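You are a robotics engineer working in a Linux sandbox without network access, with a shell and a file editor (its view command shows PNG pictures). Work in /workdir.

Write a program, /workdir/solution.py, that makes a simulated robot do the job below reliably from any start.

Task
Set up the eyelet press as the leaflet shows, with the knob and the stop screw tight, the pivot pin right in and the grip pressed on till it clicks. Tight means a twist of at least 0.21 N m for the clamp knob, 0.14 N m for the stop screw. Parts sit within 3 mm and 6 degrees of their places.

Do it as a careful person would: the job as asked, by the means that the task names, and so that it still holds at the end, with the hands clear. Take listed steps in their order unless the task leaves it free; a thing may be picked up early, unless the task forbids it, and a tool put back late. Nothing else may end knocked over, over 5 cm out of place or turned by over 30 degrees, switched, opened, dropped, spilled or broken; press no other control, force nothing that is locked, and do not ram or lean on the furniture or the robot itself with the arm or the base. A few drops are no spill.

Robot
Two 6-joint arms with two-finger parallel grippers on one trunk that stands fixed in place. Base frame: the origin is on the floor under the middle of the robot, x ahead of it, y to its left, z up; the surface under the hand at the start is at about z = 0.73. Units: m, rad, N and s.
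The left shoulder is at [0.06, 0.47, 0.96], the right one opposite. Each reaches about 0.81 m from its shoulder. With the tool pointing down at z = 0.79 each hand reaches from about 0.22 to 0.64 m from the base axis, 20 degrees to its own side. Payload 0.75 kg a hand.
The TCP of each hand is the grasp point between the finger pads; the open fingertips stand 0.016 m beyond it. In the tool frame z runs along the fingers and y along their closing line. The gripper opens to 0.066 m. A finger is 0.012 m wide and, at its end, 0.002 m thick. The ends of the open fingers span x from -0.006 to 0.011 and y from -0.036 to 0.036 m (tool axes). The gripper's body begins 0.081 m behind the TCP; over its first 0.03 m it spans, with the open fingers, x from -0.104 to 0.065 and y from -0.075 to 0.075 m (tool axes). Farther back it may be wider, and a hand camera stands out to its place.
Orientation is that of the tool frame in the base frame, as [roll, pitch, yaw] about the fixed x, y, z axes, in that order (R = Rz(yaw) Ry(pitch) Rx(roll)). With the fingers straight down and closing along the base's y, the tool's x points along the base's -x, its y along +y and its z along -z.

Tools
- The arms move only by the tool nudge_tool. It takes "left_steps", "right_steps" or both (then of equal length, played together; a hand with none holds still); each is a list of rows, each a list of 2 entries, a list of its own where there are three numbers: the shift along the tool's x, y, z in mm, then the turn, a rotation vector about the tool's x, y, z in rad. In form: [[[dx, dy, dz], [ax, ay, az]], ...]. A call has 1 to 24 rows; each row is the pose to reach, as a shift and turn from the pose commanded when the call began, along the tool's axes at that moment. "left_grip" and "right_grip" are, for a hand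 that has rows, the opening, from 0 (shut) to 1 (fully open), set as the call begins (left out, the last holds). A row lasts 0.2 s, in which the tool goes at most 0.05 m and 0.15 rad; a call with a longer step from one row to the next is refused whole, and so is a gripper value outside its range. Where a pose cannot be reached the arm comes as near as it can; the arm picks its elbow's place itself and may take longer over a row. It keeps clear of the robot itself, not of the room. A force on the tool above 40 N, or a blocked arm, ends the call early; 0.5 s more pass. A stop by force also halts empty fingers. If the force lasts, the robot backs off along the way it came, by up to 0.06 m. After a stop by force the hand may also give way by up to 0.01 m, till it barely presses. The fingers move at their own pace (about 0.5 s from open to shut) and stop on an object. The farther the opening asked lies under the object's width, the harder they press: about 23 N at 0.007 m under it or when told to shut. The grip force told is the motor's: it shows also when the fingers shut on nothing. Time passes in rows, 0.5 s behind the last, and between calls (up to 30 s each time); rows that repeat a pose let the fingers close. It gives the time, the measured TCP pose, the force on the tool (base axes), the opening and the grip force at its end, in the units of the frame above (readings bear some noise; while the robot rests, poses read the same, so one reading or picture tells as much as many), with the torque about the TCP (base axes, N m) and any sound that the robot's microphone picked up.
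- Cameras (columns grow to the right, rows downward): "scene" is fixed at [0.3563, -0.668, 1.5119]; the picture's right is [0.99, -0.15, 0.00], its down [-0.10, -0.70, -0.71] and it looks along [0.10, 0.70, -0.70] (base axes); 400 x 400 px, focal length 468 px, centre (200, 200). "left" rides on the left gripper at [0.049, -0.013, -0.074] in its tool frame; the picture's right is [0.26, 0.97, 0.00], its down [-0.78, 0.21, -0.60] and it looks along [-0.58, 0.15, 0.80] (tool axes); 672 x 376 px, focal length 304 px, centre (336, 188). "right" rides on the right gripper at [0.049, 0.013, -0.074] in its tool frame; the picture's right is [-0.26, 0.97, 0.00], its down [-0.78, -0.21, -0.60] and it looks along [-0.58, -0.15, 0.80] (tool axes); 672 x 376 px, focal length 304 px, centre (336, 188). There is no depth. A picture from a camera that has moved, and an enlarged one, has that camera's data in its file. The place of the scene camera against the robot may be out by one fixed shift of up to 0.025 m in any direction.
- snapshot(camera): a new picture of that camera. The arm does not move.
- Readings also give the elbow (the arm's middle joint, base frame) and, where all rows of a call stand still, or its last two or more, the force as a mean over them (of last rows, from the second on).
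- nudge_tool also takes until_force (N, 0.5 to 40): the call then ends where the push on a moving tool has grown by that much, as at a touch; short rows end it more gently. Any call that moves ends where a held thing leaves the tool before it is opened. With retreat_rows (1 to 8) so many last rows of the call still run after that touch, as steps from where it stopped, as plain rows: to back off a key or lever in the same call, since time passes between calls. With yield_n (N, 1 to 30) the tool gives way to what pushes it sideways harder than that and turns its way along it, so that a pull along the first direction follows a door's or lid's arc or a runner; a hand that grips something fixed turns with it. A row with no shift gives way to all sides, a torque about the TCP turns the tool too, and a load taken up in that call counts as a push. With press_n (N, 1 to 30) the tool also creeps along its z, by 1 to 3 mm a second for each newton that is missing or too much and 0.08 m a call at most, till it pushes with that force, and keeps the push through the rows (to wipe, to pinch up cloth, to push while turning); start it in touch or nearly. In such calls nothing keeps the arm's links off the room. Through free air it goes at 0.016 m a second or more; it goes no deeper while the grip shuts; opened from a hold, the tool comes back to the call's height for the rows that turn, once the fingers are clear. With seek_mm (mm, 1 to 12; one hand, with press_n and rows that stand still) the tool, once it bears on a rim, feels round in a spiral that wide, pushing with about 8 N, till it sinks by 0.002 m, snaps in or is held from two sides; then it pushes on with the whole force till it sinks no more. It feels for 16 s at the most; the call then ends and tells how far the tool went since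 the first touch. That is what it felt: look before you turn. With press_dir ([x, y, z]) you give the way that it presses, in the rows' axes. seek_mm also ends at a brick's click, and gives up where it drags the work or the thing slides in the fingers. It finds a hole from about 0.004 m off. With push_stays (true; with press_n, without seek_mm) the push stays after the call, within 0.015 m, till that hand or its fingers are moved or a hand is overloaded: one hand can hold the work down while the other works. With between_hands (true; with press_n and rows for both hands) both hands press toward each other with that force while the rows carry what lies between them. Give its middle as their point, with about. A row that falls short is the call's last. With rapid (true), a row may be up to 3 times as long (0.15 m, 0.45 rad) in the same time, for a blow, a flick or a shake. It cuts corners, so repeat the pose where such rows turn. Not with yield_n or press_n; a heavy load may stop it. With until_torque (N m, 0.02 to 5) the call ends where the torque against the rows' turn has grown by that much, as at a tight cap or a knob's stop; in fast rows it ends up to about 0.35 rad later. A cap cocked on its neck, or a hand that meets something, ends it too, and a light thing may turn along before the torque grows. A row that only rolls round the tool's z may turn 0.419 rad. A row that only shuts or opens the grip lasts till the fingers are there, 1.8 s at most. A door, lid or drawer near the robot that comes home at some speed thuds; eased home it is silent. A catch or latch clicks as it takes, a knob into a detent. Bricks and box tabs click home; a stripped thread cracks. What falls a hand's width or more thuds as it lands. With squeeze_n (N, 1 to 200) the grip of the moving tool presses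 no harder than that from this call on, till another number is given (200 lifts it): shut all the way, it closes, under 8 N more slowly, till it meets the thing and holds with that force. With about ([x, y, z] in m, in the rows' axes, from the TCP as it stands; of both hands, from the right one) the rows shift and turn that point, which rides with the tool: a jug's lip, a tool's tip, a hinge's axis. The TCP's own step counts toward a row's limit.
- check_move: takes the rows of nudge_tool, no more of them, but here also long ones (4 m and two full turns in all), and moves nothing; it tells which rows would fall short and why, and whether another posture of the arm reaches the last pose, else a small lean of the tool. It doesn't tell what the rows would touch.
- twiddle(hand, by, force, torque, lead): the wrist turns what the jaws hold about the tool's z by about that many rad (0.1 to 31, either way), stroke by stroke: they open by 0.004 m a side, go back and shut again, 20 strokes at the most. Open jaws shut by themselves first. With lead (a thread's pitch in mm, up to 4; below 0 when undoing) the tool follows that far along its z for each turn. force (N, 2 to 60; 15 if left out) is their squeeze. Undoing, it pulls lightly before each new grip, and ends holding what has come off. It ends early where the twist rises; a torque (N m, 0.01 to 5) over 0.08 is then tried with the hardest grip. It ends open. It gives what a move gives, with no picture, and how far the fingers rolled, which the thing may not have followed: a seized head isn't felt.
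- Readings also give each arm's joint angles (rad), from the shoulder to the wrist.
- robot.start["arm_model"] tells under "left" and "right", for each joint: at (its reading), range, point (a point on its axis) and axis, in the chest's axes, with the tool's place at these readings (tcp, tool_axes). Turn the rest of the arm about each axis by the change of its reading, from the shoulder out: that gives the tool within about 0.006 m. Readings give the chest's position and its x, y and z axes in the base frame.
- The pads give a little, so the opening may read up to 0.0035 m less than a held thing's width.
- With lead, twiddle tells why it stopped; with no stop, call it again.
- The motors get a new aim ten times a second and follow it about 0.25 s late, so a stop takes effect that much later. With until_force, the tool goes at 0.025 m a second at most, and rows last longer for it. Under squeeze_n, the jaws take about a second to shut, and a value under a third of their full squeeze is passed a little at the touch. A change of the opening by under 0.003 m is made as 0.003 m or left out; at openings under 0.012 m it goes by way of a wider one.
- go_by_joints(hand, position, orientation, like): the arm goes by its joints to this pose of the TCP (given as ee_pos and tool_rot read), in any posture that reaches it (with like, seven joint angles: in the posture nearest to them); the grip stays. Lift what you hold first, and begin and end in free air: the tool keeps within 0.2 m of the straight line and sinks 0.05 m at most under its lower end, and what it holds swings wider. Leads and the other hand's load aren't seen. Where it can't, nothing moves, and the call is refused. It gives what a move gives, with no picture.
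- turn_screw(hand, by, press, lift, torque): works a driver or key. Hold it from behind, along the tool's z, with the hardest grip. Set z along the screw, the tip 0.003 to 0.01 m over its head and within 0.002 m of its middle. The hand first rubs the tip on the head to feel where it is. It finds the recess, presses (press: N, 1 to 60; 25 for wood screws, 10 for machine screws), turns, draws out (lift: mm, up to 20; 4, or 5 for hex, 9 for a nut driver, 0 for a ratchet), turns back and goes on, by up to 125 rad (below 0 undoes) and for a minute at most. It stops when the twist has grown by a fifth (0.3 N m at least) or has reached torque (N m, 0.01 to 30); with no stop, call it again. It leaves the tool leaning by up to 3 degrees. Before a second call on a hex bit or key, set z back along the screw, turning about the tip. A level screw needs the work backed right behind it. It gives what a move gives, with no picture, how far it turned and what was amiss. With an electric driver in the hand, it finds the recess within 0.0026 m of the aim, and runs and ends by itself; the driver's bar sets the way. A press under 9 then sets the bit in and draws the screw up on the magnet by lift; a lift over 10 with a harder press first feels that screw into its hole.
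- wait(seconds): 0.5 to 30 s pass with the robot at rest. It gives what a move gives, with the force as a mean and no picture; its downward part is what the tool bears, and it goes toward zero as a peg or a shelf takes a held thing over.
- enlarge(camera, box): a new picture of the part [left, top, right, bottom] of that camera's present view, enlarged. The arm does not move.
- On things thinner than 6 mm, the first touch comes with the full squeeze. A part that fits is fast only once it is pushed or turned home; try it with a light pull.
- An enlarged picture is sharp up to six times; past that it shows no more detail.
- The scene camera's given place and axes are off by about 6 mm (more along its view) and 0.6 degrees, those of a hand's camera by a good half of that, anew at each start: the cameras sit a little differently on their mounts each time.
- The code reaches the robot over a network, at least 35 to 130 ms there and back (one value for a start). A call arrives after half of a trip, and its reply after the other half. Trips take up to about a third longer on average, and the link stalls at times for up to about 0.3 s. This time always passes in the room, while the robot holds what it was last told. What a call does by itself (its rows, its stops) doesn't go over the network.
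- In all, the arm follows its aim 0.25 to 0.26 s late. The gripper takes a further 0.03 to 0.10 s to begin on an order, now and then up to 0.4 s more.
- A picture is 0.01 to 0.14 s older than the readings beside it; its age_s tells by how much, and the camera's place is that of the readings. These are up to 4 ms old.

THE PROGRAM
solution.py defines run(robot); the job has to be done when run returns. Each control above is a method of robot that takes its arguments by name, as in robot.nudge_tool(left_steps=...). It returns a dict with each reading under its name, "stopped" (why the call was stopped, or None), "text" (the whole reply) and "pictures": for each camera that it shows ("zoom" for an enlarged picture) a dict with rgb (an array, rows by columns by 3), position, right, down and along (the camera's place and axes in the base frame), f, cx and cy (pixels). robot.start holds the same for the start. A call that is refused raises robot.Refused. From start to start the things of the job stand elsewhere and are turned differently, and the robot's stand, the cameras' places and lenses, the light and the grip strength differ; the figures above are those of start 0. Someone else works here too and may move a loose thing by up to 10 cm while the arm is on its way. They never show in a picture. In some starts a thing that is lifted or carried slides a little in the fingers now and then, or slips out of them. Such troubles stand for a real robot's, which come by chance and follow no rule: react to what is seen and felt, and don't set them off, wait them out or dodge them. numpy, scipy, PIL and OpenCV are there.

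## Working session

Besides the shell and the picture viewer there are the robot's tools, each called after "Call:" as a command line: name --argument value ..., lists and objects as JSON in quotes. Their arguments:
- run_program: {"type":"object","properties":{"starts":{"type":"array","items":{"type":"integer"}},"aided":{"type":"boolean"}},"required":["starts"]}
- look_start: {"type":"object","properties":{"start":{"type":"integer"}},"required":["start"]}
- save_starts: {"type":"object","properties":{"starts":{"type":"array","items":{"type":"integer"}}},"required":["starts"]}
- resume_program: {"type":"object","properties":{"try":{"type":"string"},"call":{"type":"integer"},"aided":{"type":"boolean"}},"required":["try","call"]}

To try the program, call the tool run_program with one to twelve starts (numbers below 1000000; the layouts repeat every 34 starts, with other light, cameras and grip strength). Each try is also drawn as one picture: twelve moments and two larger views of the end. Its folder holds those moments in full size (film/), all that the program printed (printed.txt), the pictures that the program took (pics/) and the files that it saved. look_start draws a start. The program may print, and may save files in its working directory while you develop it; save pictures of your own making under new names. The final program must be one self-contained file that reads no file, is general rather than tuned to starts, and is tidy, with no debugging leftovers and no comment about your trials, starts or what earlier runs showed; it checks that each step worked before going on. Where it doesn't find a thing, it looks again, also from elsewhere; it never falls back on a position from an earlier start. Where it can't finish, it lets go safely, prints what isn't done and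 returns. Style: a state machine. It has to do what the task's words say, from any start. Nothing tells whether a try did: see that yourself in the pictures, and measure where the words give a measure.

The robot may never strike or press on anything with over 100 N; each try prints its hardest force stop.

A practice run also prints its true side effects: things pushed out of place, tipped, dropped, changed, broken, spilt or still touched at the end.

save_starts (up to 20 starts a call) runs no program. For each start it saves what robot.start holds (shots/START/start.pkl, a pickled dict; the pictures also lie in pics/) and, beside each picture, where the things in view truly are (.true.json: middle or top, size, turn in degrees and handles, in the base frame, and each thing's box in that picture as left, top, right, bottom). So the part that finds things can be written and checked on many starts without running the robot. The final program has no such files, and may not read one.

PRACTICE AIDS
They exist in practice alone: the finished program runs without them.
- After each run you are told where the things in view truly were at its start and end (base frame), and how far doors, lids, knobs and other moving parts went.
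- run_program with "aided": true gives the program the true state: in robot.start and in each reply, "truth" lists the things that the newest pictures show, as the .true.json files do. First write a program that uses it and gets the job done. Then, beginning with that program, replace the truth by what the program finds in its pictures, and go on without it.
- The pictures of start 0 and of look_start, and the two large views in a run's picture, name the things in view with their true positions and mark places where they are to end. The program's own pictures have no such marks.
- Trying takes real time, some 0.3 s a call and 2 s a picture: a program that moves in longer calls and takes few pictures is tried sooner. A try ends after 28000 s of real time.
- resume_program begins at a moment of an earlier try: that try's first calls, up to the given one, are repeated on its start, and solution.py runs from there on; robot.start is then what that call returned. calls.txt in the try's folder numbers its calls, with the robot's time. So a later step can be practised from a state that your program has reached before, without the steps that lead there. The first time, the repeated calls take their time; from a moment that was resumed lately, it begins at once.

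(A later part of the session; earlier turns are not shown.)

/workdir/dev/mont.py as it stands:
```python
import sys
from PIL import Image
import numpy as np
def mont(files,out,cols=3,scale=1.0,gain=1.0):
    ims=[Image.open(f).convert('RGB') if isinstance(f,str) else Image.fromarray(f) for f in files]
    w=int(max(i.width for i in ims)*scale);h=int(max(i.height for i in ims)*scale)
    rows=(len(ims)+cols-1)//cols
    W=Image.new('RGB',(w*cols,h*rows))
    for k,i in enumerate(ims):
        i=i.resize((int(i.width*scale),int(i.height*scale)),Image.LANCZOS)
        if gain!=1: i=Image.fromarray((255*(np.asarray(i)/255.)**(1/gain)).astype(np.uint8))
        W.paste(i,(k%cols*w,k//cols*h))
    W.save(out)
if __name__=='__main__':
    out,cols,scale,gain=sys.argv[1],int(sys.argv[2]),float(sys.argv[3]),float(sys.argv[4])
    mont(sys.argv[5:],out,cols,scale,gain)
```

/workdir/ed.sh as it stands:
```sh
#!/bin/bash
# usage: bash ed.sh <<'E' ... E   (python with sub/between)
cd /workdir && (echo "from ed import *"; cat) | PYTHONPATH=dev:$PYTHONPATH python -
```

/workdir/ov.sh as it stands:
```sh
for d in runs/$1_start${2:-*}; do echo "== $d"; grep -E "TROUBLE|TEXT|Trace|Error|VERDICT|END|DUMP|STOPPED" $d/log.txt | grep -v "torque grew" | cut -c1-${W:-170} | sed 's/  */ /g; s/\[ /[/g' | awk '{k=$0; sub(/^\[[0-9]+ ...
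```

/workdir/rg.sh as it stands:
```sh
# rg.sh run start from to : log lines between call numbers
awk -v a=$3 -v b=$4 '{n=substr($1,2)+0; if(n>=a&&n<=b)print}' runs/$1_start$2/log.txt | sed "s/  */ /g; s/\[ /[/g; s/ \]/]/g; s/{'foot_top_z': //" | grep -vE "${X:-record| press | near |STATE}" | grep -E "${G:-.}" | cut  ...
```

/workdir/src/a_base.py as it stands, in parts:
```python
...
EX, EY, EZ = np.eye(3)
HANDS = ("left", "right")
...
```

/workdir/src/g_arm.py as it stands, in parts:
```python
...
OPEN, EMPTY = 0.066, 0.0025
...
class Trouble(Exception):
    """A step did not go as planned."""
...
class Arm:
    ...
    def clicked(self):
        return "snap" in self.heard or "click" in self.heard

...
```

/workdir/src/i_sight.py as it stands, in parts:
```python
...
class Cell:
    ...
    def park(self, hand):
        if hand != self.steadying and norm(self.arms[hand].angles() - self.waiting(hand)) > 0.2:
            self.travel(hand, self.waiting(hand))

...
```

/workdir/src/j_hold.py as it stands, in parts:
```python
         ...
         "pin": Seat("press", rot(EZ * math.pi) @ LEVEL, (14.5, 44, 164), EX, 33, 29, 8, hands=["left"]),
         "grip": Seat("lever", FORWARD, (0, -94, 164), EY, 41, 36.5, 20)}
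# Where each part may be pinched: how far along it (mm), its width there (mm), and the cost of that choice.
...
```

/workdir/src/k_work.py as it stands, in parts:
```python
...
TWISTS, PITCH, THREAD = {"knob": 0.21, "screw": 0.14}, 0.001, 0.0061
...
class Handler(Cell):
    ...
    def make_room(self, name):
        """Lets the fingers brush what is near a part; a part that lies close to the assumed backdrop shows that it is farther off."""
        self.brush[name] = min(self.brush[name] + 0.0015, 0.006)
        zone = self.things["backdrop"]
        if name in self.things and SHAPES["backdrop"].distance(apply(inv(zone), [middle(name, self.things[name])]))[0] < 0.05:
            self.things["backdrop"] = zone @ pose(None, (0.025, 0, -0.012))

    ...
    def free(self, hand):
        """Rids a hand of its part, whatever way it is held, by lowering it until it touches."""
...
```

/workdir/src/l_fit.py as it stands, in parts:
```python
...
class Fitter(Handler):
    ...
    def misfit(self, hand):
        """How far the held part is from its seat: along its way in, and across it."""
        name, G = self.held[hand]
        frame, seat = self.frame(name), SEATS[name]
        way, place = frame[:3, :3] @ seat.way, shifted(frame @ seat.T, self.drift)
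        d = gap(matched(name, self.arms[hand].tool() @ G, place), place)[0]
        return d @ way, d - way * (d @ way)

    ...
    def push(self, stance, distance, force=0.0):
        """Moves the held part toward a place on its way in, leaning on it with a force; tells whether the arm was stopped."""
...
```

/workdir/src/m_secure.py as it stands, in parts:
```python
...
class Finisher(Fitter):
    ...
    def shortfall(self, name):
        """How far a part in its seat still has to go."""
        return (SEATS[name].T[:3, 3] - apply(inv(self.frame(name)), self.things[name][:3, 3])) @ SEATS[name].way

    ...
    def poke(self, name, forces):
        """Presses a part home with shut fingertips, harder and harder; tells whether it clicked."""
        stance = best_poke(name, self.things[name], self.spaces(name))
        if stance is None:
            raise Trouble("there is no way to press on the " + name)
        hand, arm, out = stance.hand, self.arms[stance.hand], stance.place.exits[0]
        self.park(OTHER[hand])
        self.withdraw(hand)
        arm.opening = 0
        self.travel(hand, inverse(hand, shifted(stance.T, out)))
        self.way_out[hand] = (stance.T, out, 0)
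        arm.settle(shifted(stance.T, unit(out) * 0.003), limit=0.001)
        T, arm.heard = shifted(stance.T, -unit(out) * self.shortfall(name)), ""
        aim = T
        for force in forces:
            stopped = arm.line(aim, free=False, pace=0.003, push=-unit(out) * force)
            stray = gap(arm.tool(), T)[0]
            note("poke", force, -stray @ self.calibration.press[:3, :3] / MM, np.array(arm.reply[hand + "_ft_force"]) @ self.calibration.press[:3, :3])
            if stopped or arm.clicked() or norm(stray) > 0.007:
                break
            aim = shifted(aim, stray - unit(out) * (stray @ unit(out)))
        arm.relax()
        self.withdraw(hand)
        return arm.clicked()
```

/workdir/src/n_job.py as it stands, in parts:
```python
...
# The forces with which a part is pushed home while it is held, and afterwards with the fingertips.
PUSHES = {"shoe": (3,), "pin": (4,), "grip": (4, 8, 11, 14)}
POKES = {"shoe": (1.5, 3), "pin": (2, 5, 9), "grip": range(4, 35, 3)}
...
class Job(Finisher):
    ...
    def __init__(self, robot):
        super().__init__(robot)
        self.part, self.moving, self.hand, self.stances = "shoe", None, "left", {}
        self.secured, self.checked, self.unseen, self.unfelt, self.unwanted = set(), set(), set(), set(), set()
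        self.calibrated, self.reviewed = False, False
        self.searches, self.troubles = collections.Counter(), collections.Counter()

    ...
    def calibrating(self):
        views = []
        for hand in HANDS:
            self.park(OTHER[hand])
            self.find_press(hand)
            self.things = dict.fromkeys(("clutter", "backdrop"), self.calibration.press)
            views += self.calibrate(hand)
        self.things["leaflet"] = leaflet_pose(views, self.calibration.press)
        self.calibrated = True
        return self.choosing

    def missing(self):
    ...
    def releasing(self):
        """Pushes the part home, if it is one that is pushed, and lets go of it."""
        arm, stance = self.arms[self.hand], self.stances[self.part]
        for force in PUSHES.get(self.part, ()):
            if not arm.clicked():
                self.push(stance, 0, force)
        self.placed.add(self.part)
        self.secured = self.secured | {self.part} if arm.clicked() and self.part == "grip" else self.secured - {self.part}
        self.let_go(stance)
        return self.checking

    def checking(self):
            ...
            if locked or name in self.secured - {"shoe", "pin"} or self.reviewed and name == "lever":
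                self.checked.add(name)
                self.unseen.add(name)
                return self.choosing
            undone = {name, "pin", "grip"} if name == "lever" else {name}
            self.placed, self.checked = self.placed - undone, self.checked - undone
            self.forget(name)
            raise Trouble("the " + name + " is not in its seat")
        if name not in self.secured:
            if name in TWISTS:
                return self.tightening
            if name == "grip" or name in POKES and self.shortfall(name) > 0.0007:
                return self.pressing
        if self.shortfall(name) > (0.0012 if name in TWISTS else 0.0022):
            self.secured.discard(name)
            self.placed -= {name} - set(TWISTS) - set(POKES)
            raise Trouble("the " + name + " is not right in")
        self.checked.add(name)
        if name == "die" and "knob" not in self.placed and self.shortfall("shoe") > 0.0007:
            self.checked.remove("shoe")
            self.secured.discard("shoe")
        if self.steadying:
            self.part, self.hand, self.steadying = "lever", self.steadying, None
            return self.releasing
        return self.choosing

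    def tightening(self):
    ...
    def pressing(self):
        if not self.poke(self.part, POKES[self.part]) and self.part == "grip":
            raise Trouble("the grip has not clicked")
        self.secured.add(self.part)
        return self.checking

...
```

```bash
cd /workdir && bash ed.sh <<'E'
sub('j_','(0, -94, 164), EY, 41, 36.5, 20)','(0, -95.5, 164), EY, 39.5, 35, 18.5)')
sub('n_','"pin": (4,), "grip"','"pin": (4, 7, 10), "grip"')
sub('n_','''            if not arm.clicked():
                self.push(stance, 0, force)
''','''            if arm.clicked() or self.part == "pin" and self.misfit(self.hand)[0] < 0.0008:
                break
            self.push(stance, 0, force)
''')
sub('n_','''        if self.steadying:
            self.part, self.hand, self.steadying = "lever", self.steadying, None
            return self.releasing
        return self.choosing
''','''        return self.choosing
''')
sub('n_','''        if name not in self.secured:
            if name in TWISTS:''','''        if self.steadying and self.shortfall(name) < 0.014:
            self.part, self.hand, self.steadying = "lever", self.steadying, None
            return self.releasing
        if name not in self.secured:
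            if name in TWISTS:''')
sub('n_','(0.0012 if name in TWISTS else 0.0022)','(0.0014 if name in (*TWISTS, "pin") else 0.0022)')
sub('n_','''        if not self.poke(self.part, POKES[self.part]) and self.part == "grip":''','''        """Presses the part home with the fingertips, harder each time that it has to be done again."""
        self.pokes[self.part] += 1
        if not self.poke(self.part, np.minimum(np.multiply(POKES[self.part], self.pokes[self.part]), 34)) and self.part == "grip":''')
sub('n_','self.searches, self.troubles = collections.Counter(), collections.Counter()','self.searches, self.pokes, self.troubles = (collections.Counter() for _ in range(3))')
sub('m_','''        if stance is None:
            raise Trouble("there is no way to press on the " + name)
''','''        if stance is None:
            self.make_room(name)
            return False
''')
sub('n_','''        for hand in HANDS:
            try:
                self.free(hand)
                self.park(hand)
            except Exception as trouble:
                print("The", hand, "hand could not be parked:", trouble)
''','''        for hand in HANDS * 2:
            try:
                self.free(hand)
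                self.park(hand)
            except Exception as trouble:
                print("The", hand, "hand was held up on its way clear:", trouble)
                self.held.pop(hand, None)
                self.arms[hand].opening = OPEN
''')
E
W=130 bash ov.sh 039 7; cat src/i_sight.py
```

```text
== runs/039_start7
[84] DUMP sur real 136 robot 91
[94] STOPPED nudge_tool stopped in row 6 (right hand): the held thing left the tool; the commanded pose is now the measured one
[95] TROUBLE the shoe has slipped out 
[397] STOPPED nudge_tool stopped in row 10 (right hand): the held thing left the tool; the commanded pose is now the measured one
[398] TROUBLE the screw has slipped out 
[601] STOPPED nudge_tool stopped in row 6 (left hand): the held thing left the tool; the commanded pose is now the measured one
[602] TROUBLE the ram has slipped out 
[953] TROUBLE there is no way to handle the ram 
   (x2)
[958] TROUBLE the ram is not where it was 
[1066] TROUBLE the ram was not found 
[1081] TROUBLE the ram is not in its seat 
[1170] TROUBLE the ram was not found 
[1172] VERDICT shoe [-8 2 -1] die [-9 1 0] knob [-9 2 -1] screw [-9 1 0] spring [-9 1 -1] ram [45 351 -35] lever [-139 -11
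[1172] END t 3301.8 {'shoe': 1.5, 'die': 0.25, 'knob': 0.5, 'screw': 2.0, 'spring': 0.25, 'ram': 14.75}
[1172] DUMP end real 1964 robot 1523


# ----------------------------------------------------------------- looking

MIDDLE = np.array([0.46, 0.02, BENCH_Z])
ZONES = ("unknown", "clutter", "backdrop", "leaflet")


def nearer_hand(point):
    return "left" if point[1] > 0 else "right"


class Cell:
    """The two arms, and what is known about the things before them."""

    def __init__(self, robot):
        self.robot, self.calibration = robot, Calibration()
        self.things, self.certainty, self.held, self.neutral = {}, {}, {}, {}
        self.arms = {hand: Arm(robot, hand, self.calibration, self.held) for hand in HANDS}
        self.rng, self.dead_ends, self.steadying, self.way_out = np.random.default_rng(0), [], None, {}

    def obstacles(self, without=()):
        known = dict(self.things)
        if self.calibration.press is None:
            known["unknown"] = pose(None, MIDDLE)
        else:
            known["press"] = self.calibration.press
        return [(SHAPES[name], T) for name, T in known.items() if name not in without]

    def held_points(self, hand):
        if hand not in self.held:
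            return None
        name, T = self.held[hand]
        return apply(T, SHAPES[name].P[::len(SHAPES[name].P) // 120])

    def body(self, hand):
        return body_balls(hand, self.arms[hand].angles(), self.arms[hand].width, self.held_points(hand))

    def space(self, hand):
        width = self.arms[hand].width if hand in self.held else max(self.arms[hand].width, self.arms[hand].opening)
        return Space(hand, self.obstacles(), width, self.held_points(hand), self.body(OTHER[hand]))

    def withdraw(self, hand):
        """Goes out of a tight spot in a straight line, as far as the arm can, with the fingers open unless they carry a part."""
        if hand in self.way_out:
            arm, (T, shift, opening) = self.arms[hand], self.way_out.pop(hand)
            if hand not in self.held and arm.told < opening:
                arm.relax()
                arm.grip(opening)
            left = norm(shift) - gap(T, arm.tool())[0] @ unit(shift)
            for length in np.arange(left, 0.004, -0.01):
                with contextlib.suppress(Trouble):
                    arm.line(shifted(arm.tool(), unit(shift) * length), pace=0.01, free=False)
                    return

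    def travel(self, hand, q, margin=0.025):
        """Takes an arm to a posture through free space."""
        self.withdraw(hand)
        path = None if q is None else self.space(hand).route(self.arms[hand].angles(), q, margin)
        if path is None:
            raise Trouble("the " + hand + " arm finds no free way")
        self.arms[hand].follow(path)

    def waiting(self, hand):
        """A posture out of the other arm's way; a hand that carries something stays low over the bench."""
        for z, x in itertools.product((0.08, 0.12, 0.18) * (hand in self.held), (-0.08, -0.02, -0.14)):
            spot = apply(self.calibration.press, (x, -0.27 * SIDE[hand], z))
            q = inverse(hand, pose(tool_axes(heading(spot - SHOULDER[hand]), 0.15), spot))
            if comfortable(q) and self.space(hand).room(q) > 0.025:
                return q
        return PARKED

    def park(self, hand):
        if hand != self.steadying and norm(self.arms[hand].angles() - self.waiting(hand)) > 0.2:
            self.travel(hand, self.waiting(hand))

    def look(self, hand, point=None, radius=0.05):
        """A picture from a hand's camera, enlarged round a point if one is given."""
        arm = self.arms[hand]
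        if point is None:
            picture = self.robot.snapshot(camera=hand)["pictures"][hand]
        else:
            lens = self.robot.start["pictures"][hand]
            size, c = np.array(lens["rgb"].shape[1::-1]), apply(inv(arm.camera()), point)
            depth = max(c[2], 0.02)
            span = np.rint(size * np.clip(2 * radius * lens["f"] / depth / size[1], 1 / 6, 1))
            corner = np.clip(np.rint(np.array([lens["cx"], lens["cy"]]) + lens["f"] * c[:2] / depth - span / 2), 0, size - span)
            picture = self.robot.enlarge(camera=hand, box=np.r_[corner, corner + span].astype(int).tolist())["pictures"]["zoom"]
        arm.read_camera(picture)
        return View(picture, arm.camera(), [(jaws_shape(arm.width), inv(self.calibration.mount[hand]))])

    def screens(self, hand, without=()):
        """Everything that may stand between a hand's camera and what it looks at."""
        other = self.arms[OTHER[hand]]
        held = [(SHAPES[name], self.arms[h].tool() @ T) for h, (name, T) in self.held.items() if name not in without]
        solid = self.obstacles(tuple(without) + ZONES)
        return solid + held + [(jaws_shape(other.width), other.tool()), (SHAPES["palm"], other.tool())]

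    def vantage(self, hand, point, distance, side=EZ, firmness=3.0, without=(), room=0.035):
        """A posture from which the hand's camera sees a point, as nearly as may be from that side."""
        mount, here, options = self.calibration.mount[hand], self.arms[hand].angles(), []
        gaze = unit((0.5 * SIDE[hand], -0.3, 1) if hand in self.held else (0, -0.22, 1))
        for _ in range(1500):
            R = tool_axes(heading(point - SHOULDER[hand]) + self.rng.uniform(-1.7, 1.7), self.rng.uniform(-0.6, 1.6))
            R = R @ rot(EZ * self.rng.normal() * 0.8)
            sight, stretch = R @ mount[:3, :3] @ gaze, self.rng.uniform(-0.1, 0.9) ** 3
            q = inverse(hand, pose(R, point - R @ mount[:3, 3] - sight * distance * (1 + stretch)))
            if comfortable(q, 0.05):
                options.append((firmness * norm(sight + unit(side)) + 2 * stretch + 0.25 * norm(q - here), q))
        space, screens = self.space(hand), self.screens(hand, without) + [STAND]
        around = point + np.vstack([np.eye(3), -np.eye(3)[:2]]) * 0.006
        for _, q in sorted(options, key=lambda option: option[0]):
            eye = (forward(hand, q) @ mount)[:3, 3]
            if space.room(q) > room and not any(s.hides(apply(inv(T), around), apply(inv(T), eye), 0).any() for s, T in screens):
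                return q
        return None

    def visit(self, hand, *args, **options):
        """Takes a hand to a vantage, with empty fingers open so that they hide little; tells whether there was one."""
        self.withdraw(hand)
        if hand not in self.held:
            self.arms[hand].opening = OPEN
        q = self.vantage(hand, *args, **options)
        if q is not None:
            self.travel(hand, q)
        return q is not None

    def measure_mount(self, hand, views):
        """Finds where the camera sits on the hand from how it sees the fingers."""
        jaws = jaws_shape(self.arms[hand].width)
        views = [view.moved(CAMERA[hand], ()) for view in views]
        starts = [pose(None, np.array(d) * MM) for d in itertools.product(range(-10, 11, 2), range(-10, 11, 2), range(-14, 15, 2))]
        starts = best_of([(views[-1].match(jaws, T, blur=4), T) for T in starts], 8)
        fit = max((fit_edges(jaws, T, views[-2:], spread(0.008, 0.005), (), (7, 4, 2), UPRIGHT, 200) for T in starts),
                  key=lambda f: f.support)
        fit = fit_edges(jaws, fit.T, views, spread(0.008, 0.006), (), (2, 1.5, 1), UPRIGHT)
        if fit.support > 0.45:
            self.calibration.mount[hand] = inv(fit.T) @ CAMERA[hand]
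            self.calibration.mount_seen[hand] = (self.calibration.mount[hand], spread(0.0003, 0.004))
        note("mount", hand, fit.support, fit.T[:3, 3] / MM)

    def search_press(self, hand, view):
        """Tries the press on each large blue patch of a picture."""
        press, fits = SHAPES["press"], [Fit(UPRIGHT)]
        _, red, yellow = tints(cv2.blur(view.rgb, (3, 3)), self.neutral[hand])
        for centre, _ in blobs((red < -0.2) & (yellow < -0.08), 250)[:3]:
            spot, guesses = view.on_level(centre, BENCH_Z + 0.045), []
            if norm(spot - MIDDLE) < 0.45:
                for yaw in np.arange(-64, 73, 8) * DEG:
                    R = rot(EZ * yaw)
                    guesses.append(slid(view, press, pose(R, spot - R @ (-0.005, 0.025, 0.045)), 30))
                fits += [fit_edges(press, T, [view], spread(0.02, 0.08), (), (8, 6, 4, 3, 2, 1.5, 1), most=400)
                         for T in best_of(guesses, 5)]
        return max(fits, key=lambda f: f.support * min(1, f.count / 200))

    def sight_press(self, hand, views, rough=False):
        """Fits the press in pictures taken from one posture and so corrects the calibration and the pictures' pose."""
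        arm, press, T = self.arms[hand], SHAPES["press"], self.calibration.press
        others = self.screens(hand, ["press"])
        fit = fit_edges(press, T, views[:1], spread(0.003, 0.012), others, (5, 3, 2), most=400)
        if rough or fit.support < 0.55:
            eye, axis = views[0].T[:3, 3], views[0].T[:3, 2]
            guesses = [slid(views[0], press, shifted(turned(T, axis * roll * DEG, eye), axis * depth), 55 if rough else 25, others, 2.5)
                       for roll in ((-7.5, -5, -2.5, 0, 2.5, 5, 7.5) if rough else (0,)) for depth in (-0.01, 0, 0.01)]
            fit = max([fit] + [fit_edges(press, G, views[:1], spread(0.02, 0.08), others, (8, 6, 4, 3, 2), most=400)
                               for G in best_of(guesses, 4 if rough else 2)], key=lambda f: f.support)
        fit = fit_edges(press, fit.T, views, spread(0.005, 0.03), others, (2.5, 1.5, 1))
        good = fit.support > 0.5 and fit.count > 100
        note("press", hand, fit.support, fit.count, (apply(fit.T, (0, 0, 0.08)) - apply(T, (0, 0, 0.08))) / MM)
        show("press", views[0], [(press, fit.T)], others, not good)
        if good:
            self.calibration.add(hand, arm.q, views[0].T, fit)
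            for view in views:
                view.T = arm.camera()
        return good

    def find_press(self, hand):
        """Looks down on the bench from high up until the press is made out."""
        views = []
        for x, y in ((0, 0), (0, -0.15), (0, 0.15), (-0.1, 0), (0.08, 0)):
            spot = MIDDLE + (x, y, 0) if self.calibration.press is None else self.calibration.press[:3, 3] + (x / 2, y / 2, 0)
            if self.visit(hand, spot, 0.44, (-0.35, -0.15 * SIDE[hand], 1), without=["press"]):
                views.append(self.look(hand))
                self.neutral[hand] = bench_colour(views[-1])
                self.measure_mount(hand, views[-2:])
                view = views[-1].moved(self.arms[hand].camera(), [(jaws_shape(OPEN), inv(self.calibration.mount[hand]))])
                fit = self.search_press(hand, view)
                note("search", hand, fit.support, fit.count)
                show("search", view, [(SHAPES["press"], fit.T)])
                if fit.support > 0.52 and fit.count > 150:
                    self.calibration.add(hand, self.arms[hand].q, view.T, fit)
                    return
        raise Trouble("the press was not found")

    def calibrate(self, hand):
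        """Views the press from several sides, from afar at first; gives the pictures."""
        seen, views = 0, []
        for distance, side in ((0.4, (-0.8, 0.5, 1)), (0.36, (0, 0.6, 1)), (0.33, (-0.7, -0.3, 1)), (0.28, (-0.1, 0, 1)),
                               (0.26, (-0.2, 1.2, 1)), (0.24, (-1.2, 0.8, 1)), (0.24, (-1.1, -0.3, 1))):
            spot = apply(self.calibration.press, (-0.01, 0.01, 0.07))
            if self.visit(hand, spot, distance, np.multiply(side, (1, -SIDE[hand], 1)), without=["press"], room=0.045):
                views.append(self.look(hand))
                seen += self.sight_press(hand, views[-1:], rough=seen < 3)
        if seen < 4:
            raise Trouble("the " + hand + " camera does not make out the press")
        self.measure_mount(hand, views[-5:])
        self.calibration.solve()
        return views

    def roam(self, centre, spread_by):
        """Yields hands and their pictures, each aimed at the part of the bench that has been seen least so far."""
        cells = np.array([(x, y, BENCH_Z + 0.018) for x in np.arange(0.16, 0.76, 0.02) for y in np.arange(-0.56, 0.62, 0.02)])
        local = apply(inv(self.calibration.press), cells)
        cells = cells[on_workplace(local) & (SHAPES["press"].distance(local) > 0)]
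        want = np.exp(-0.5 * (np.linalg.norm((cells - centre)[:, :2], axis=1) / spread_by) ** 2)
        near = np.exp(-0.5 * (cdist(cells, cells) / 0.07) ** 2).astype(np.float32)
        while True:
            k = (near @ want).argmax()
            hand = nearer_hand(cells[k] + self.rng.uniform(-0.04, 0.04))
            self.park(OTHER[hand])
            away = unit((cells[k] - self.calibration.press[:3, 3]) * (1, 1, 0))
            want *= 1 - 0.3 * near[k]
            if self.visit(hand, cells[k], 0.34, EZ + 0.2 * away + self.rng.normal(size=3) * 0.15, without=SHAPES):
                view = self.look(hand)
                close = np.linalg.norm(cells - view.T[:3, 3], axis=1) < 0.47
                want[close & view.open_to(cells, self.screens(hand, self.things) + [STAND], 0.004)] *= 0.15
                yield hand, view

    def record(self, name, fit):
        """Keeps a sight of a resting thing, joined with the last one and set down on what it lies on."""
        fit = Fit(fit.T, loosened(fit.info, 0.0003, 0.004), fit.support, fit.count)
        if name in self.things and name in self.certainty:
            fit = fused(fit, Fit(self.things[name], loosened(self.certainty[name], 0.001, 0.008)))
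        T, centre = fit.T, middle(name, fit.T)
        for axis in T[:3, :3].T[::-1][:3 if name in ("shoe", "lever") + BOARDS else 1]:
            square = EZ * np.sign(axis[2]) if abs(axis[2]) > 0.7 else unit(axis * (1, 1, 0))
            turn = swing(axis, square)
            if norm(turn) < (8 * DEG if abs(axis[2]) > 0.7 and name != "lever" else 2 * DEG):
                T = turned(T, turn, centre)
                if abs(axis[2]) > 0.7:
                    break
        fall = floor_under(centre, self.obstacles([name])) - lowest(name, T)
        cover = np.linalg.inv(fit.info)
        if abs(fall) > 0.002 + min(2 * math.sqrt(cover[2, 2]), 0.004) and name not in BOARDS:
            fall = max(BENCH_Z - lowest(name, T), 0)
        T = shifted(T, cover[:3, 2] / (cover[2, 2] + 0.0002 ** 2) * fall)
        note("record", name, merit(fit), middle(name, T) / MM, T[:3, 2], fall / MM)
        self.things[name], self.certainty[name] = T, fit.info

    def credit(self, hand, name, fit, view):
        """The merit of a fit: less where things do not usually lie, none if it has the wrong colour or is inside another thing."""
        centre, low, others = middle(name, fit.T), lowest(name, fit.T), self.obstacles((name,) + ZONES)
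        share = colour_share(name, fit.T, view, self.neutral[hand])
        clash = name not in BOARDS and any(shape.distance(apply(inv(T), [centre]))[0] < 0 for shape, T in others
                                           if shape not in map(SHAPES.get, BOARDS))
        aloft = min(abs(low - BENCH_Z), abs(low - floor_under(centre, others))) > 0.0045 and name not in BOARDS + tuple(STOWED)
        beyond = any(SHAPES[zone].distance(apply(inv(self.things[zone]), [centre]))[0] < 0 for zone in ("backdrop", "leaflet"))
        note("try", name, merit(fit), fit.count, share, clash, aloft, beyond, centre / MM, (low - BENCH_Z) / MM)
        if clash or share < (0.2 if name == "pin" else 0.4) or not -0.016 < low - BENCH_Z < 0.045:
            return 0.0
        return merit(fit) - 0.08 * aloft - 0.08 * beyond - 0.03 * (name == "die")

    def leads(self, hand, view, name):
        """Pixels of a picture where something that is not yet known might be that thing."""
        press, found = self.calibration.press, []
        if TINTS[name] is not STEEL:
            known = self.screens(hand, () if name in BOARDS else BOARDS + ("press",))
            mask = tinted(name, cv2.blur(view.rgb, (3, 3)), self.neutral[hand]) & ~view.fingers() & ~view.cover(known, 2)
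            mask &= darker(view) if name in ("knob", "grip", "shoe") else True
            area = (SHAPES[name].radius * view.f / (view.T[2, 3] - BENCH_Z)) ** 2
            found = [uv for uv, size in blobs(mask, 0.12 * area, 5) if size < 6 * area]
        if TINTS[name] is STEEL or name in ("shoe", "knob"):
            found += list(oddities(view, self.screens(hand), press)[:5])
        spots = [view.on_level(uv, BENCH_Z + 0.015) for uv in found]
        return [spot for spot in spots if on_workplace(apply(inv(press), spot)) and norm(spot - view.T[:3, 3]) < 0.55][:7]

    def scan(self, hand, view, names):
        """Searches a picture for things, enlarging the small ones; gives (name, fit) pairs, the likeliest first."""
        others, enlarged, found = self.screens(hand), [], []
        for name in names:
            radius = SHAPES[name].radius
            for spot in self.leads(hand, view, name):
                if sum(norm(spot - place) < 0.015 for tried, place in self.dead_ends if tried == name) > 1:
                    continue
                close = view if radius > 0.03 else next((v for place, v in enlarged if norm(place - spot) < 0.01), None)
                if close is None:
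                    close = self.look(hand, spot, 0.045)
                    enlarged.append((spot, close))
                fit = recognise(name, close, close.project(spot)[0], min(radius, 0.09), others)
                show(name + "_try", close, [(SHAPES[name], fit.T)], others)
                credit = self.credit(hand, name, fit, close)
                if credit > 0.4:
                    found.append((credit, (name, fit)))
                if credit > 0.6:
                    break
                self.dead_ends.append((name, spot))
        return best_of(found, 12)

    def confirm(self, name, fit):
        """Goes to where a thing seemed to be and recognises it afresh."""
        shape, spot = SHAPES[name], middle(name, fit.T)
        hand = nearer_hand(spot)
        self.park(OTHER[hand])
        for _ in range(2):
            side = EZ + (0.3 if name in BOARDS else 0.7) * unit((SHOULDER[hand] - spot) * (1, 1, 0))
            if not self.visit(hand, spot, 0.2 + 1.4 * shape.radius, side, without=BOARDS + ("shoe",)):
                return False
            view, others = self.look(hand, spot, shape.radius * 1.3 + 0.02), self.screens(hand)
            rivals = [n for n in next((kin for kin in (BOARDS, ("die", "knob")) if name in kin), [name]) if n not in self.things]
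            fits = {n: recognise(n, view, view.project(spot)[0], 0.012 + shape.radius * 0.6, others, [fit.T] * (n == name))
                    for n in rivals}
            credit, name = max((self.credit(hand, n, fits[n], view), n) for n in rivals)
            fit, spot = fits[name], middle(name, fits[name].T)
            show(name + "_conf", view, [(SHAPES[name], fit.T)], others)
            if credit < 0.43:
                return False
            if credit > 0.54 and view.open_to(apply(fit.T, SHAPES[name].P[::20])).mean() > 0.75:
                self.record(name, fit)
                for part, (board, T) in STOWED.items():
                    if board == name:
                        self.things.setdefault(part, self.things[name] @ T)
                return True
        return False

    def survey(self, names, centre, spread_by, views=14):
        """Looks about the bench, first round a centre, until the things are found; gives those that were not."""
        self.dead_ends = []
        pictures = itertools.islice(self.roam(centre, spread_by), views)
        while missing := [name for name in names if name not in self.things]:
            hand, view = next(pictures, (None, None))
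            if view is None:
                break
            show("survey", view)
            for name, fit in self.scan(hand, view, missing):
                if name not in self.things:
                    self.confirm(name, fit)
        return missing

    def in_sight(self, hand, name):
        """Whether a hand's camera has a thing in view; the lever has to show both its ends, or its length tells nothing."""
        T = self.things[name]
        ends = middle(name, T) + np.outer((-1, 1), T[:3, 2]) * SHAPES[name].radius * (name == "lever")
        return all(abs(x) < 0.95 * z and abs(y) < 0.52 * z for x, y, z in apply(inv(self.arms[hand].camera()), ends))

    def sharpen(self, hand, name):
        """Looks closely at a resting thing; tells whether it is still about where it was."""
        shape, T, others = SHAPES[name], self.things[name], self.screens(hand, [name])
        view = self.look(hand, middle(name, T), shape.radius + 0.018)
        rough = view.crop(middle(name, T), shape.radius + 0.02, 2200)
        starts = [spun(T, a * DEG) for a in SPINS.get(name, (0,))]
        fits = []
        for start in starts + [slid(rough, shape, S, 18, others)[1] for S in starts]:
            start = fit_edges(shape, start, [rough], looseness(name, start, 0.003, 0.002, 0.03), others, (4, 3, 2), most=300).T
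            fits.append(fit_edges(shape, start, [view], looseness(name, start, 0.003, 0.002, 0.03), others, (3, 2, 1.3)))
        fit = max(fits, key=lambda f: merit(f) - 5 * norm(middle(name, f.T) - middle(name, T)))
        if merit(fit) < 0.62 and not (name in STOWED and merit(fit) > 0.45):
            again = recognise(name, view, view.project(middle(name, T))[0], 0.02, others)
            if merit(again) > merit(fit) + 0.07 and self.credit(hand, name, again, view) > 0.5:
                fit = again
        show("sharp_" + name, view, [(shape, fit.T)], others)
        if merit(fit) > 0.42:
            self.record(name, fit)
        return merit(fit) > 0.42

    def inspect(self, hand, view=None):
        """Measures how a part sits in the fingers, but for the lever's slide and roll; tells whether it was made out there."""
        arm, (name, held) = self.arms[hand], self.held[hand]
        shape = SHAPES[name]
        view = view or self.look(hand, middle(name, arm.tool() @ held), shape.radius + 0.014)
        tool, others = arm.tool(), self.screens(hand, [name])

        def refit(T, widths):
            prior = spread((0.003, 0.0006, 0.003), (0.03, 0.2, 0.03), tool[:3, :3])
            slide, spin = np.r_[T[:3, 2], 0, 0, 0], np.r_[0, 0, 0, T[:3, 2]]
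            if name == "lever":
                prior = prior + np.outer(slide, slide) / 0.0002 ** 2 + np.outer(spin, spin) / 0.001 ** 2
            if name in SPINS:
                prior = np.linalg.inv(np.linalg.inv(prior) + np.outer(spin, spin) * 0.6 ** 2)
            return fit_edges(shape, T, [view], pinned(prior, T, apply(tool, PINCH)), others, widths, most=400)

        T = tool @ held
        fit = max((refit(T, widths) for widths in ((12, 7, 4, 2.5, 2), (4, 2.5, 2))), key=merit)
        if merit(fit) < 0.6:
            rough = view.crop(apply(tool, PINCH), 2 * shape.radius + 0.01, 2500)
            starts = [turned(T, tool[:3, 1] * a * DEG, apply(tool, PINCH)) for a in range(-90, 91, 5)]
            starts = best_of([slid(rough, shape, S, 20, others) for S in starts], 5)
            again = max((refit(S, (7, 4, 2.5, 2)) for S in starts), key=merit)
            fit = again if merit(again) > merit(fit) + 0.03 else fit
        now = inv(tool) @ fit.T
        note("inspect", name, merit(fit), fit.count, (middle(name, now) - middle(name, held)) / MM, swing(held[:3, 2], now[:3, 2]) / DEG, arm.width / MM)
        show("held_" + name, view, [(shape, fit.T)], others)
        if merit(fit) > 0.35:
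            self.held[hand], self.certainty[name] = (name, now), fit.info
        return merit(fit) > 0.35
```

```bash
cd /workdir && G="PLAN|MOVED|TROUBLE|record ram|try ram|gripped|TEXT" X=zzz W=125 bash rg.sh 039 7 585 1000 | head -90
```

```text
[590] PLAN ram l c0.5+1.9 t70 | l c0.4+1.9 t16 | r c1.1+1.6 t26 | r c1.6+1.6 t60
[595] record ram 0.853 [532.79 225.41 797.18] [-0. -0. 1.] -1.96
[597] record ram 0.843 [531.69 224.3 797.26] [-0. -0. 1.] -1.5
[600] gripped ram 24.8 32.8
[602] TROUBLE the ram has slipped out 
[605] try ram 0.458 97 0.996 False False True [701.85 114.39 739.86] -0.276
[605] try ram 0.539 96 0.42 False False True [715.3 -69.64 740.11] -0.0533
[605] try ram 0.487 117 0.0693 False False False [471.44 206.64 753.76] 13.3
[605] try ram 0.524 130 0.325 False False False [556.91 156.67 753.89] 13.4
[605] try ram 0.479 120 0.965 False False False [238.36 157.72 739.8] -0.325
[608] try ram 0.355 254 0.99 False False False [226.4 107.36 763.05] 16
[612] try ram 0.407 334 0.77 False False True [716.25 -110.71 785.67] 0.54
[617] try ram 0.594 122 0.958 False False True [704.09 127.37 740.82] 0.367
[617] try ram 0.511 141 0.502 False False False [567.37 213.08 751.53] 11.4
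[617] try ram 0.504 116 0.375 False False False [494.82 -22.43 754.05] 13.9
[617] try ram 0.497 150 0.241 False False False [506.32 231.24 752.34] 12.1
[617] try ram 0.501 133 0.288 False False False [558.46 157.1 752.37] 12.1
[619] try ram 0.423 316 0.957 False False True [740.33 125.75 769.47] 21.4
[621] try ram 0.379 252 0.709 False False False [558.43 226.5 742.94] 0.0901
[623] try ram 0.518 153 0.453 False False False [568.06 215.06 750.62] 10.6
[623] try ram 0.529 147 0.218 False False False [506.55 231.71 754.] 13.5
[623] try ram 0.479 120 0.669 False False False [570.64 220.52 739.12] -0.949
[623] try ram 0.466 46 0.325 False False False [495.93 -20.82 754.18] 14
[623] try ram 0.457 150 0.155 False False False [446.97 189.78 751.93] 11.7
[625] try ram 0.361 241 0.687 False False False [565.14 223.44 741.68] -1.33
[627] try ram 0.417 164 0.745 False False False [577.9 200.61 752.09] 11.5
[629] try ram 0.413 111 0.973 False False False [226.46 255.3 739.92] -0.278
[629] try ram 0.498 112 1 False False True [651.63 99.92 739.57] -0.486
[629] try ram 0.408 116 0.963 False False False [226.6 258.88 740.52] 0.23
[629] try ram 0.417 111 0.955 False False False [226.65 257.8 740.48] 0.183
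[631] try ram 0.38 352 0.979 False False True [649.18 95.53 743.23] 2.44
[634] try ram 0.349 344 0.992 False False False [205.57 285.5 722.22] -24.4
[636] try ram 0.322 302 0.968 False False False [215.67 188.75 739.65] -0.509
[638] try ram 0.393 257 0.949 False False False [209.46 288.86 739.5] -0.668
[641] try ram 0.482 105 0.996 False False True [649.8 100. 739.9] -0.21
[641] try ram 0.539 167 0.393 False False False [565.69 215.62 752.77] 12.7
[641] try ram 0.447 196 0.304 False False False [426.61 119.92 753.64] 13.6
[643] try ram 0.442 234 0.987 False False True [656.25 39.68 739.51] -0.671
[645] try ram 0.539 97 0.937 False False True [670.58 -58.38 740.5] 0.162
[645] try ram 0.537 87 0.617 False False True [738.26 -271.36 740.09] -0.189
[645] try ram 0.543 151 0.185 False False False [477.74 187.93 798.44] 13.4
[645] try ram 0.423 254 0.174 False False False [440.23 182.28 752.26] 12.1
[650] try ram 0.349 270 1 False False True [663.99 -91.89 741.33] 1.03
[652] try ram 0.355 342 1 False False True [724.09 -257.24 740.14] 0.053
[656] try ram 0.54 115 0.355 False False False [548.14 157.02 752.93] 12.7
[656] try ram 0.443 144 0.194 False False False [496.27 228.68 752.89] 12.7
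[656] try ram 0.464 93 0.884 False False False [580.09 205.57 752.28] 12.1
[656] try ram 0.445 99 0.608 False False False [550.13 203.76 797.26] 12.1
[658] try ram 0.369 304 0.467 False False False [566.66 166.83 752.39] 12.1
[660] try ram 0.469 260 0.162 False False False [539.64 148.82 753.18] 12.9
[662] try ram 0.556 127 0.998 False False True [656.68 15.39 740.26] 0.0447
[662] try ram 0.4 108 0.99 False False False [246.03 -3.01 740.69] 0.475
[662] try ram 0.425 87 0.942 False False True [708.14 -280.44 739.48] -0.626
[662] try ram 0.496 160 0.377 False False False [491.49 -22.66 753.85] 13.6
[662] try ram 0.497 90 0.518 False False False [479.53 100.36 752.13] 11.8
[664] try ram 0.481 203 0.0716 False False False [420.6 118.06 751.69] 11.6
[666] try ram 0.497 214 0.978 False False True [653.1 65.55 740.17] -0.0457
[671] try ram 0.33 313 1 False False False [225.77 36.91 769.2] 20.9
[676] try ram 0.572 119 0.959 False False True [703.5 16.18 740.47] 0.122
[676] try ram 0.487 180 0.164 False False False [501.94 225.96 752.79] 12.7
[678] try ram 0.397 315 0.317 False False True [699.79 -19.32 765.46] 20
[683] try ram 0.478 111 0.807 False False True [708.41 -180.75 785.97] 0.917
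[683] try ram 0.465 83 0.843 False False True [712.74 -182.43 740.28] -0.00131
[683] try ram 0.35 106 1 False False False [245.98 -53.18 740.21] 0.00639
[683] try ram 0.462 167 0.105 False False False [535.66 138.17 753.08] 12.8
[687] try ram 0.535 111 0.307 False False False [540.62 152.13 753.16] 12.8
[687] try ram 0.512 139 0.215 False False False [500.36 231.25 752.21] 12
[687] try ram 0.329 122 0.237 False False False [475.07 183.55 796.72] 11.6
[687] try ram 0.515 138 0.215 False False False [500.48 231.25 752.1] 11.9
[691] try ram 0.509 157 0.729 False False False [697.62 -168.96 784.83] -0.207
[691] try ram 0.44 79 1 False False False [217.22 185.05 740.45] 0.187
[691] try ram 0.453 99 0.266 False False False [501.74 -26.29 750.83] 10.5
[691] try ram 0.465 191 1 False False True [681.31 -206.19 740.] -0.179
[693] try ram 0.483 277 0.369 False False True [759.33 -121.09 738.18] -1.87
[698] try ram 0.305 295 0.993 False False False [227.79 128.5 740.73] 0.42
[703] try ram 0.455 123 0.69 False False True [742.54 -144.72 740.22] 0.0893
[703] try ram 0.301 57 0.995 False False False [378.5 -328.22 752.16] 11.9
[703] try ram 0.296 121 0.134 False False False [295.44 -199.65 752.33] 12.1
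[705] try ram 0.367 133 0.645 False False False [324.02 -190.59 739.59] -0.608
[705] try ram 0.431 86 0.667 False False False [293.73 -288.59 752.09] 11.9
[705] try ram 0.542 100 0.84 False False False [377.9 -202.72 784.06] -1.16
[708] try ram 0.744 118 0.971 False False False [379.98 -241.89 752.28] 12
[708] record ram 0.744 [380. -241.87 752.24] [0.1 -0.99 0.07] -0.0362
[708] PLAN pin r c1.1+1.0 t0 | r c1.2+1.0 t5
[719] MOVED grip by [-0.88 2.06 0.] tilt 89 89 since 718
[719] gripped pin 16.6 33.4
[728] MOVED pin by [6.81 -3.41 -1.] tilt 84 81 since 727
[730] PLAN grip r c0.4+1.0 t0 | r c0.6+1.0 t0
[740] gripped grip 20.9 33.2
[751] PLAN grip r c0.4+1.1 t6 | r c0.9+1.1 t10
```

```bash
cd /workdir && cat src/h_find.py; ls runs/039_start7/dbg | grep -E "^0708|^060[2-5]"
```

```text
# ----------------------------------------------------------- finding things

# How each thing may rest: the tilt of its z from the vertical, its turns about that z, and the step of heading to try.
RESTS = {"rack": [(0, (0,), 5)], "rest": [(0, (0,), 5)], "spring": [(0, (0,), 45), (90, (0, 90, 180, 270), 15)],
         "screw": [(90, (0,), 12), (180, (0,), 360), (70, (0,), 15)], "shoe": [(0, (0,), 7.5)],
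         "knob": [(90, (0, 22), 12), (180, (0, 15, 30), 360), (69, (0,), 15)], "pin": [(85, (0,), 12), (180, (0,), 360)],
         "grip": [(90, (0,), 10), (0, (0,), 360)], "ram": [(86, (0,), 7.5), (180, (0,), 360)], "lever": [(90, (0, 90), 5)],
         "die": [(0, (0,), 360), (157, (0,), 45), (90, (0,), 20), (62, (0,), 20), (28, (0,), 45)]}
SPINS = {"spring": (0, 90, 180, 270), "knob": (0, 15, 30)}
TOPS = {"rack": 0.012, "rest": 0.012, "shoe": 0.01, "press": 0.014}
LEVEL = np.array([[0, 0, 1.0], [0, -1, 0], [1, 0, 0]])
STOWED = {"ram": ("rack", pose(None, (-0.028, 0.0625, 0.012))), "lever": ("rest", pose(LEVEL, (-0.088, 0.04, 0.032))),
          "pin": ("rest", pose(rot(-EZ * 90 * DEG) @ LEVEL, (-0.06, -0.01, 0.025))),
          "grip": ("rest", pose(LEVEL, (0.013, -0.03, 0.029)))}
# The least and most brightness, redness and yellowness of each thing.
STEEL, BLACK = ((-0.9, 0.9), (-0.22, 0.25), (-0.22, 0.4)), ((-3, -0.1), (-0.25, 0.2), (-0.25, 0.25))
WOOD = ((-0.9, 0.7), (0.12, 0.5), (0.15, 0.6))
TINTS = {"rack": WOOD, "rest": WOOD, "shoe": ((-3, 0.2),) + BLACK[1:], "die": STEEL, "knob": BLACK, "ram": STEEL,
         "screw": ((-2, 1), (0.05, 0.6), (0.55, 3)), "spring": ((-2, 0.6), (0.3, 3), (-0.4, 0.35)),
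         "pin": ((-2, 1), (0.5, 3), (0.4, 3)), "grip": BLACK, "lever": STEEL}


def tints(rgb, neutral):
    """Brightness, redness and yellowness of pixels, as logarithms against the bench's colour."""
    r, g, b = np.moveaxis(np.log((np.asarray(rgb, np.float32) + 6) / (neutral + 6)), -1, 0)
    return (r + g + b) / 3, r - g, g - b


def bench_colour(view):
    """The commonest pale colour in the upper, free part of a picture."""
    pixels = cv2.resize(view.rgb[:200], None, fx=0.125, fy=0.125, interpolation=cv2.INTER_AREA).reshape(-1, 3)
    level, red, yellow = tints(pixels, np.array([90, 98, 108], np.float32))
    place = np.c_[level * 0.25, red, yellow]
    crowd = np.exp(-cdist(place, place, "sqeuclidean") / 0.004).sum(1)
    return pixels[(crowd * np.exp(-(red ** 2 + yellow ** 2) / 0.05 - np.minimum(level + 0.5, 0) ** 2 / 0.1)).argmax()].astype(np.float32)


def darker(view):
    """Mask of the pixels that are darker than their surroundings."""
    grey = cv2.blur(view.rgb[..., 1], (3, 3))
    return grey < 0.84 * cv2.medianBlur(np.where(view.fingers(), np.uint8(np.median(grey[:150])), grey), 81)


def blobs(mask, least, close=3):
    """Centre and area of each patch of a mask, the largest first."""
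    mask = cv2.morphologyEx(mask.astype(np.uint8), cv2.MORPH_CLOSE, np.ones((close, close), np.uint8))
    _, _, stats, centres = cv2.connectedComponentsWithStats(mask)
    return sorted(((c, s[4]) for c, s in zip(centres[1:], stats[1:]) if s[4] >= least), key=lambda b: -b[1])


def slid(view, shape, T, reach, others=(), blur=2.0, most=200):
    """Score and pose of a shape after it is swung about the camera to where its edges match best."""
    score, shift, _ = view.slide(shape, T, reach, others, blur, most)
    uv = view.project(apply(T, shape.middle))[0]
    return score, turned(T, swing(unit(view.rays(uv)), unit(view.rays(uv + shift))), view.T[:3, 3])


def on_workplace(P):
    """Which points, in the press's frame, lie on the stretch of bench that belongs to this job."""
    return (P[..., 0] > -0.31) & (P[..., 0] < 0.19) & (np.abs(P[..., 1]) < 0.5)


def best_of(scored, n):
    return [item[1] for item in sorted(scored, key=lambda item: -item[0])[:n]]


def lowest(name, T):
    return apply(T, np.vstack(SHAPES[name].pieces))[:, 2].min()


def middle(name, T):
    return apply(T, SHAPES[name].middle)


def laid(name, R, spot):
    """The pose of a thing that is turned by R and rests on the bench with its middle over a spot."""
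    T = pose(R, np.r_[spot[:2], 0] - R @ SHAPES[name].middle)
    return shifted(T, EZ * (BENCH_Z - lowest(name, T)))


def rest_turns(name):
    return [rot(EZ * yaw * DEG) @ rot(EY * tilt * DEG) @ rot(EZ * spin * DEG)
            for tilt, spins, step in RESTS[name] for spin in spins for yaw in np.arange(0, 360, step)]


def tinted(name, rgb, neutral):
    """Mask of the pixels that have a thing's colour."""
    return np.all([(t > low) & (t < high) for t, (low, high) in zip(tints(rgb, neutral), TINTS[name])], axis=0)


def colour_share(name, T, view, neutral):
    """The share of a thing's place in a picture that has its colour."""
    inside = view.cover([(SHAPES[name], T)]) & ~view.fingers()
    return float(tinted(name, view.rgb[inside], neutral).mean()) if inside.any() else 0.0


def merit(fit):
    return fit.support * min(1, fit.count / 120) ** 0.5


def looseness(name, T, shift, height, tilt):
    """What is known of a resting thing's pose; its heading is freer than its tilt, and coils and flutes may lie any way."""
    cover = np.linalg.inv(spread((shift, shift, height), (tilt, tilt, max(tilt, 0.12))))
    spin = np.r_[0, 0, 0, T[:3, 2]] * (0.6 if name in SPINS else 0)
    return np.linalg.inv(cover + np.outer(spin, spin))


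def floor_under(point, others):
    """The height of the bench, or of the flat top that lies on it, under a point."""
    tops = {SHAPES[name]: top for name, top in TOPS.items()}
    return BENCH_Z + max([0] + [tops[shape] for shape, T in others
                                if shape in tops and shape.distance(apply(inv(T), [[*point[:2], BENCH_Z + 0.005]]))[0] < 0.001])


def varied(name, poses):
    """The first three poses, and the next five that are turned unlike all before them."""
    chosen, axis = poses[:3], 0 if name in ("shoe",) + BOARDS else 2
    for T in poses[3:]:
        if all(T[:3, axis] @ other[:3, axis] < math.cos(32 * DEG) for other in chosen):
            chosen.append(T)
    return chosen[:8]


def recognise(name, view, uv, reach, others, hints=()):
    """The best fit of a thing that rests, any way up or as hinted, within reach (m) of where a pixel points."""
    shape, spot = SHAPES[name], view.on_level(uv, BENCH_Z + 0.015)
    rough = view.crop(spot, shape.radius + reach + 0.01, np.clip(42 / shape.radius, 600, 2200))
    pixels = int(reach * rough.f / rough.project(spot)[1])
    guesses, fits = [], []
    for R in rest_turns(name):
        T = laid(name, R, spot)
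        score, shift, _ = rough.slide(shape, T, pixels, [o for o in others if o[0] not in map(SHAPES.get, TOPS)], 1.6, 100)
        centre = middle(name, T)
        aim = rough.project(centre)[0] + shift
        height = centre[2] + floor_under(rough.on_level(aim, centre[2] + 0.008), others) - BENCH_Z
        guesses.append((score, shifted(T, rough.on_level(aim, height) - centre)))
    starts = [slid(rough, shape, T, pixels, others, 1.6)[1] for T in hints] + varied(name, best_of(guesses, len(guesses)))
    for k, G in enumerate(starts):
        if k > 3 and merit(best_of(fits, 1)[0]) > 0.65:
            break
        for height, tilt, favour in ((0.0005, 0.006, 1.15), (0.006, 0.002 / shape.radius, 1))[:1 if name in BOARDS else 2]:
            prior = looseness(name, G, 0.012, height, tilt)
            T = fit_edges(shape, G, [rough], prior, others, (4, 3, 2, 1.2), most=200).T
            fit = fit_edges(shape, T, [view], prior, others, (3, 2), G, 400)
            fit = fit_edges(shape, fit.T, [view], looseness(name, G, 0.004, 0.002, 0.0006 / shape.radius), others, (1.6, 1.3), most=400)
            fits.append((merit(fit) * fit.count ** 0.1 * favour, fit))
    return best_of(fits, 1)[0]


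def oddities(view, known, press):
    """Pixels round which a picture shows edges of all directions that no known thing explains, the clearest first."""
    small = [(shape, T) for shape, T in known if shape not in (SHAPES["rack"], SHAPES["rest"], SHAPES["press"], SHAPES["shoe"])]
    explained = (view.fingers(5) | view.cover(small, 3)).astype(np.uint8)
    for shape, T in known:
        if len(shape.P):
            for u, v in np.rint(view.project(apply(T, shape.P[view.samples(shape, T, most=3000)]))[0]).astype(int):
                cv2.circle(explained, (u, v), 3, 1, -1)
    maps = np.array([cv2.GaussianBlur(m * m * (1 - explained), (0, 0), 6) for m in view.maps()])
    odd = np.sqrt(maps[:4] * maps[4:]).sum(0)
    v, u = np.nonzero((odd >= cv2.dilate(odd, np.ones((19, 19), np.uint8))) & (odd > 0.012))
    uv = np.c_[u, v][np.argsort(-odd[v, u])].astype(float)
    spots = view.on_level(uv, BENCH_Z + 0.015)
    return uv[on_workplace(apply(inv(press), spots)) & (np.linalg.norm(spots - view.T[:3, 3], axis=1) < 0.52)]


def leaflet_pose(views, press):
    """Where the leaflet stands: its foot is the longest straight step from the bench to something paler behind the press."""
    x, y = np.meshgrid(np.arange(0.05, 0.28, 0.002), np.arange(-0.4, 0.4, 0.01), indexing="ij")
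    P, total, seen = apply(press, np.c_[x.ravel(), y.ravel(), np.zeros(x.size)]), np.zeros(x.shape), np.zeros(x.shape)
    for view in views:
        free, level = view.open_to(P, [(SHAPES["press"], press)], 0.003), np.full(len(P), np.nan)
        u, v = np.rint(view.project(P[free])[0]).astype(int).T
        level[free] = np.log(view.rgb[v, u, 2] + 6.0)
        step = level.reshape(x.shape)[4:] - level.reshape(x.shape)[:-4]
        total[2:-2] += np.nan_to_num(np.clip(step, -0.25, 0.25))
        seen[2:-2] += np.isfinite(step)
    steps, options = total / (seen + 0.3), []
    for yaw in np.arange(-20, 21) * DEG:
        rows = np.clip(np.arange(len(x))[:, None] - np.rint(y * math.tan(yaw) / 0.002).astype(int), 0, len(x) - 1)
        score = cv2.blur(np.take_along_axis(steps, rows, 0), (43, 1), borderType=cv2.BORDER_CONSTANT) - 0.3 * x - 0.005 * np.abs(y)
        k = score.argmax()
        options.append((score.flat[k], pose(rot(EZ * yaw), (x.flat[k], y.flat[k], 0))))
    note("leaflet", max(o[0] for o in options), best_of(options, 1)[0][:3, 3] / MM, heading(best_of(options, 1)[0][:3, 0]) / DEG)
    return press @ best_of(options, 1)[0]


def loosened(info, shift, turn):
    """What is left of the knowledge of a pose when so much doubt is added."""
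    return np.linalg.inv(np.linalg.inv(info + spread(0.1, 1.0)) + np.linalg.inv(spread(shift, turn)))


def fused(new, old):
    """Two fits of one thing made into one, or the new one alone where they disagree."""
    difference = np.concatenate(gap(new.T, old.T))
    step = np.linalg.solve(new.info + old.info, old.info @ difference)
    if step @ new.info @ difference > 60:
        return new
    return Fit(nudged(new.T, step), new.info + old.info, new.support, new.count)
0605_127_survey.jpg
0605_128_ram_try.jpg
0605_129_ram_try.jpg
0605_130_ram_try.jpg
0605_131_ram_try.jpg
0605_132_ram_try.jpg
0708_217_ram_conf.jpg
```

```bash
cd /workdir && rm -f pics/m*.png; python dev/mont.py pics/m1.png 2 0.9 1 runs/039_start7/dbg/0708_217_ram_conf.jpg runs/039_start7/dbg/0605_127_survey.jpg
```

```text
(no output)
```

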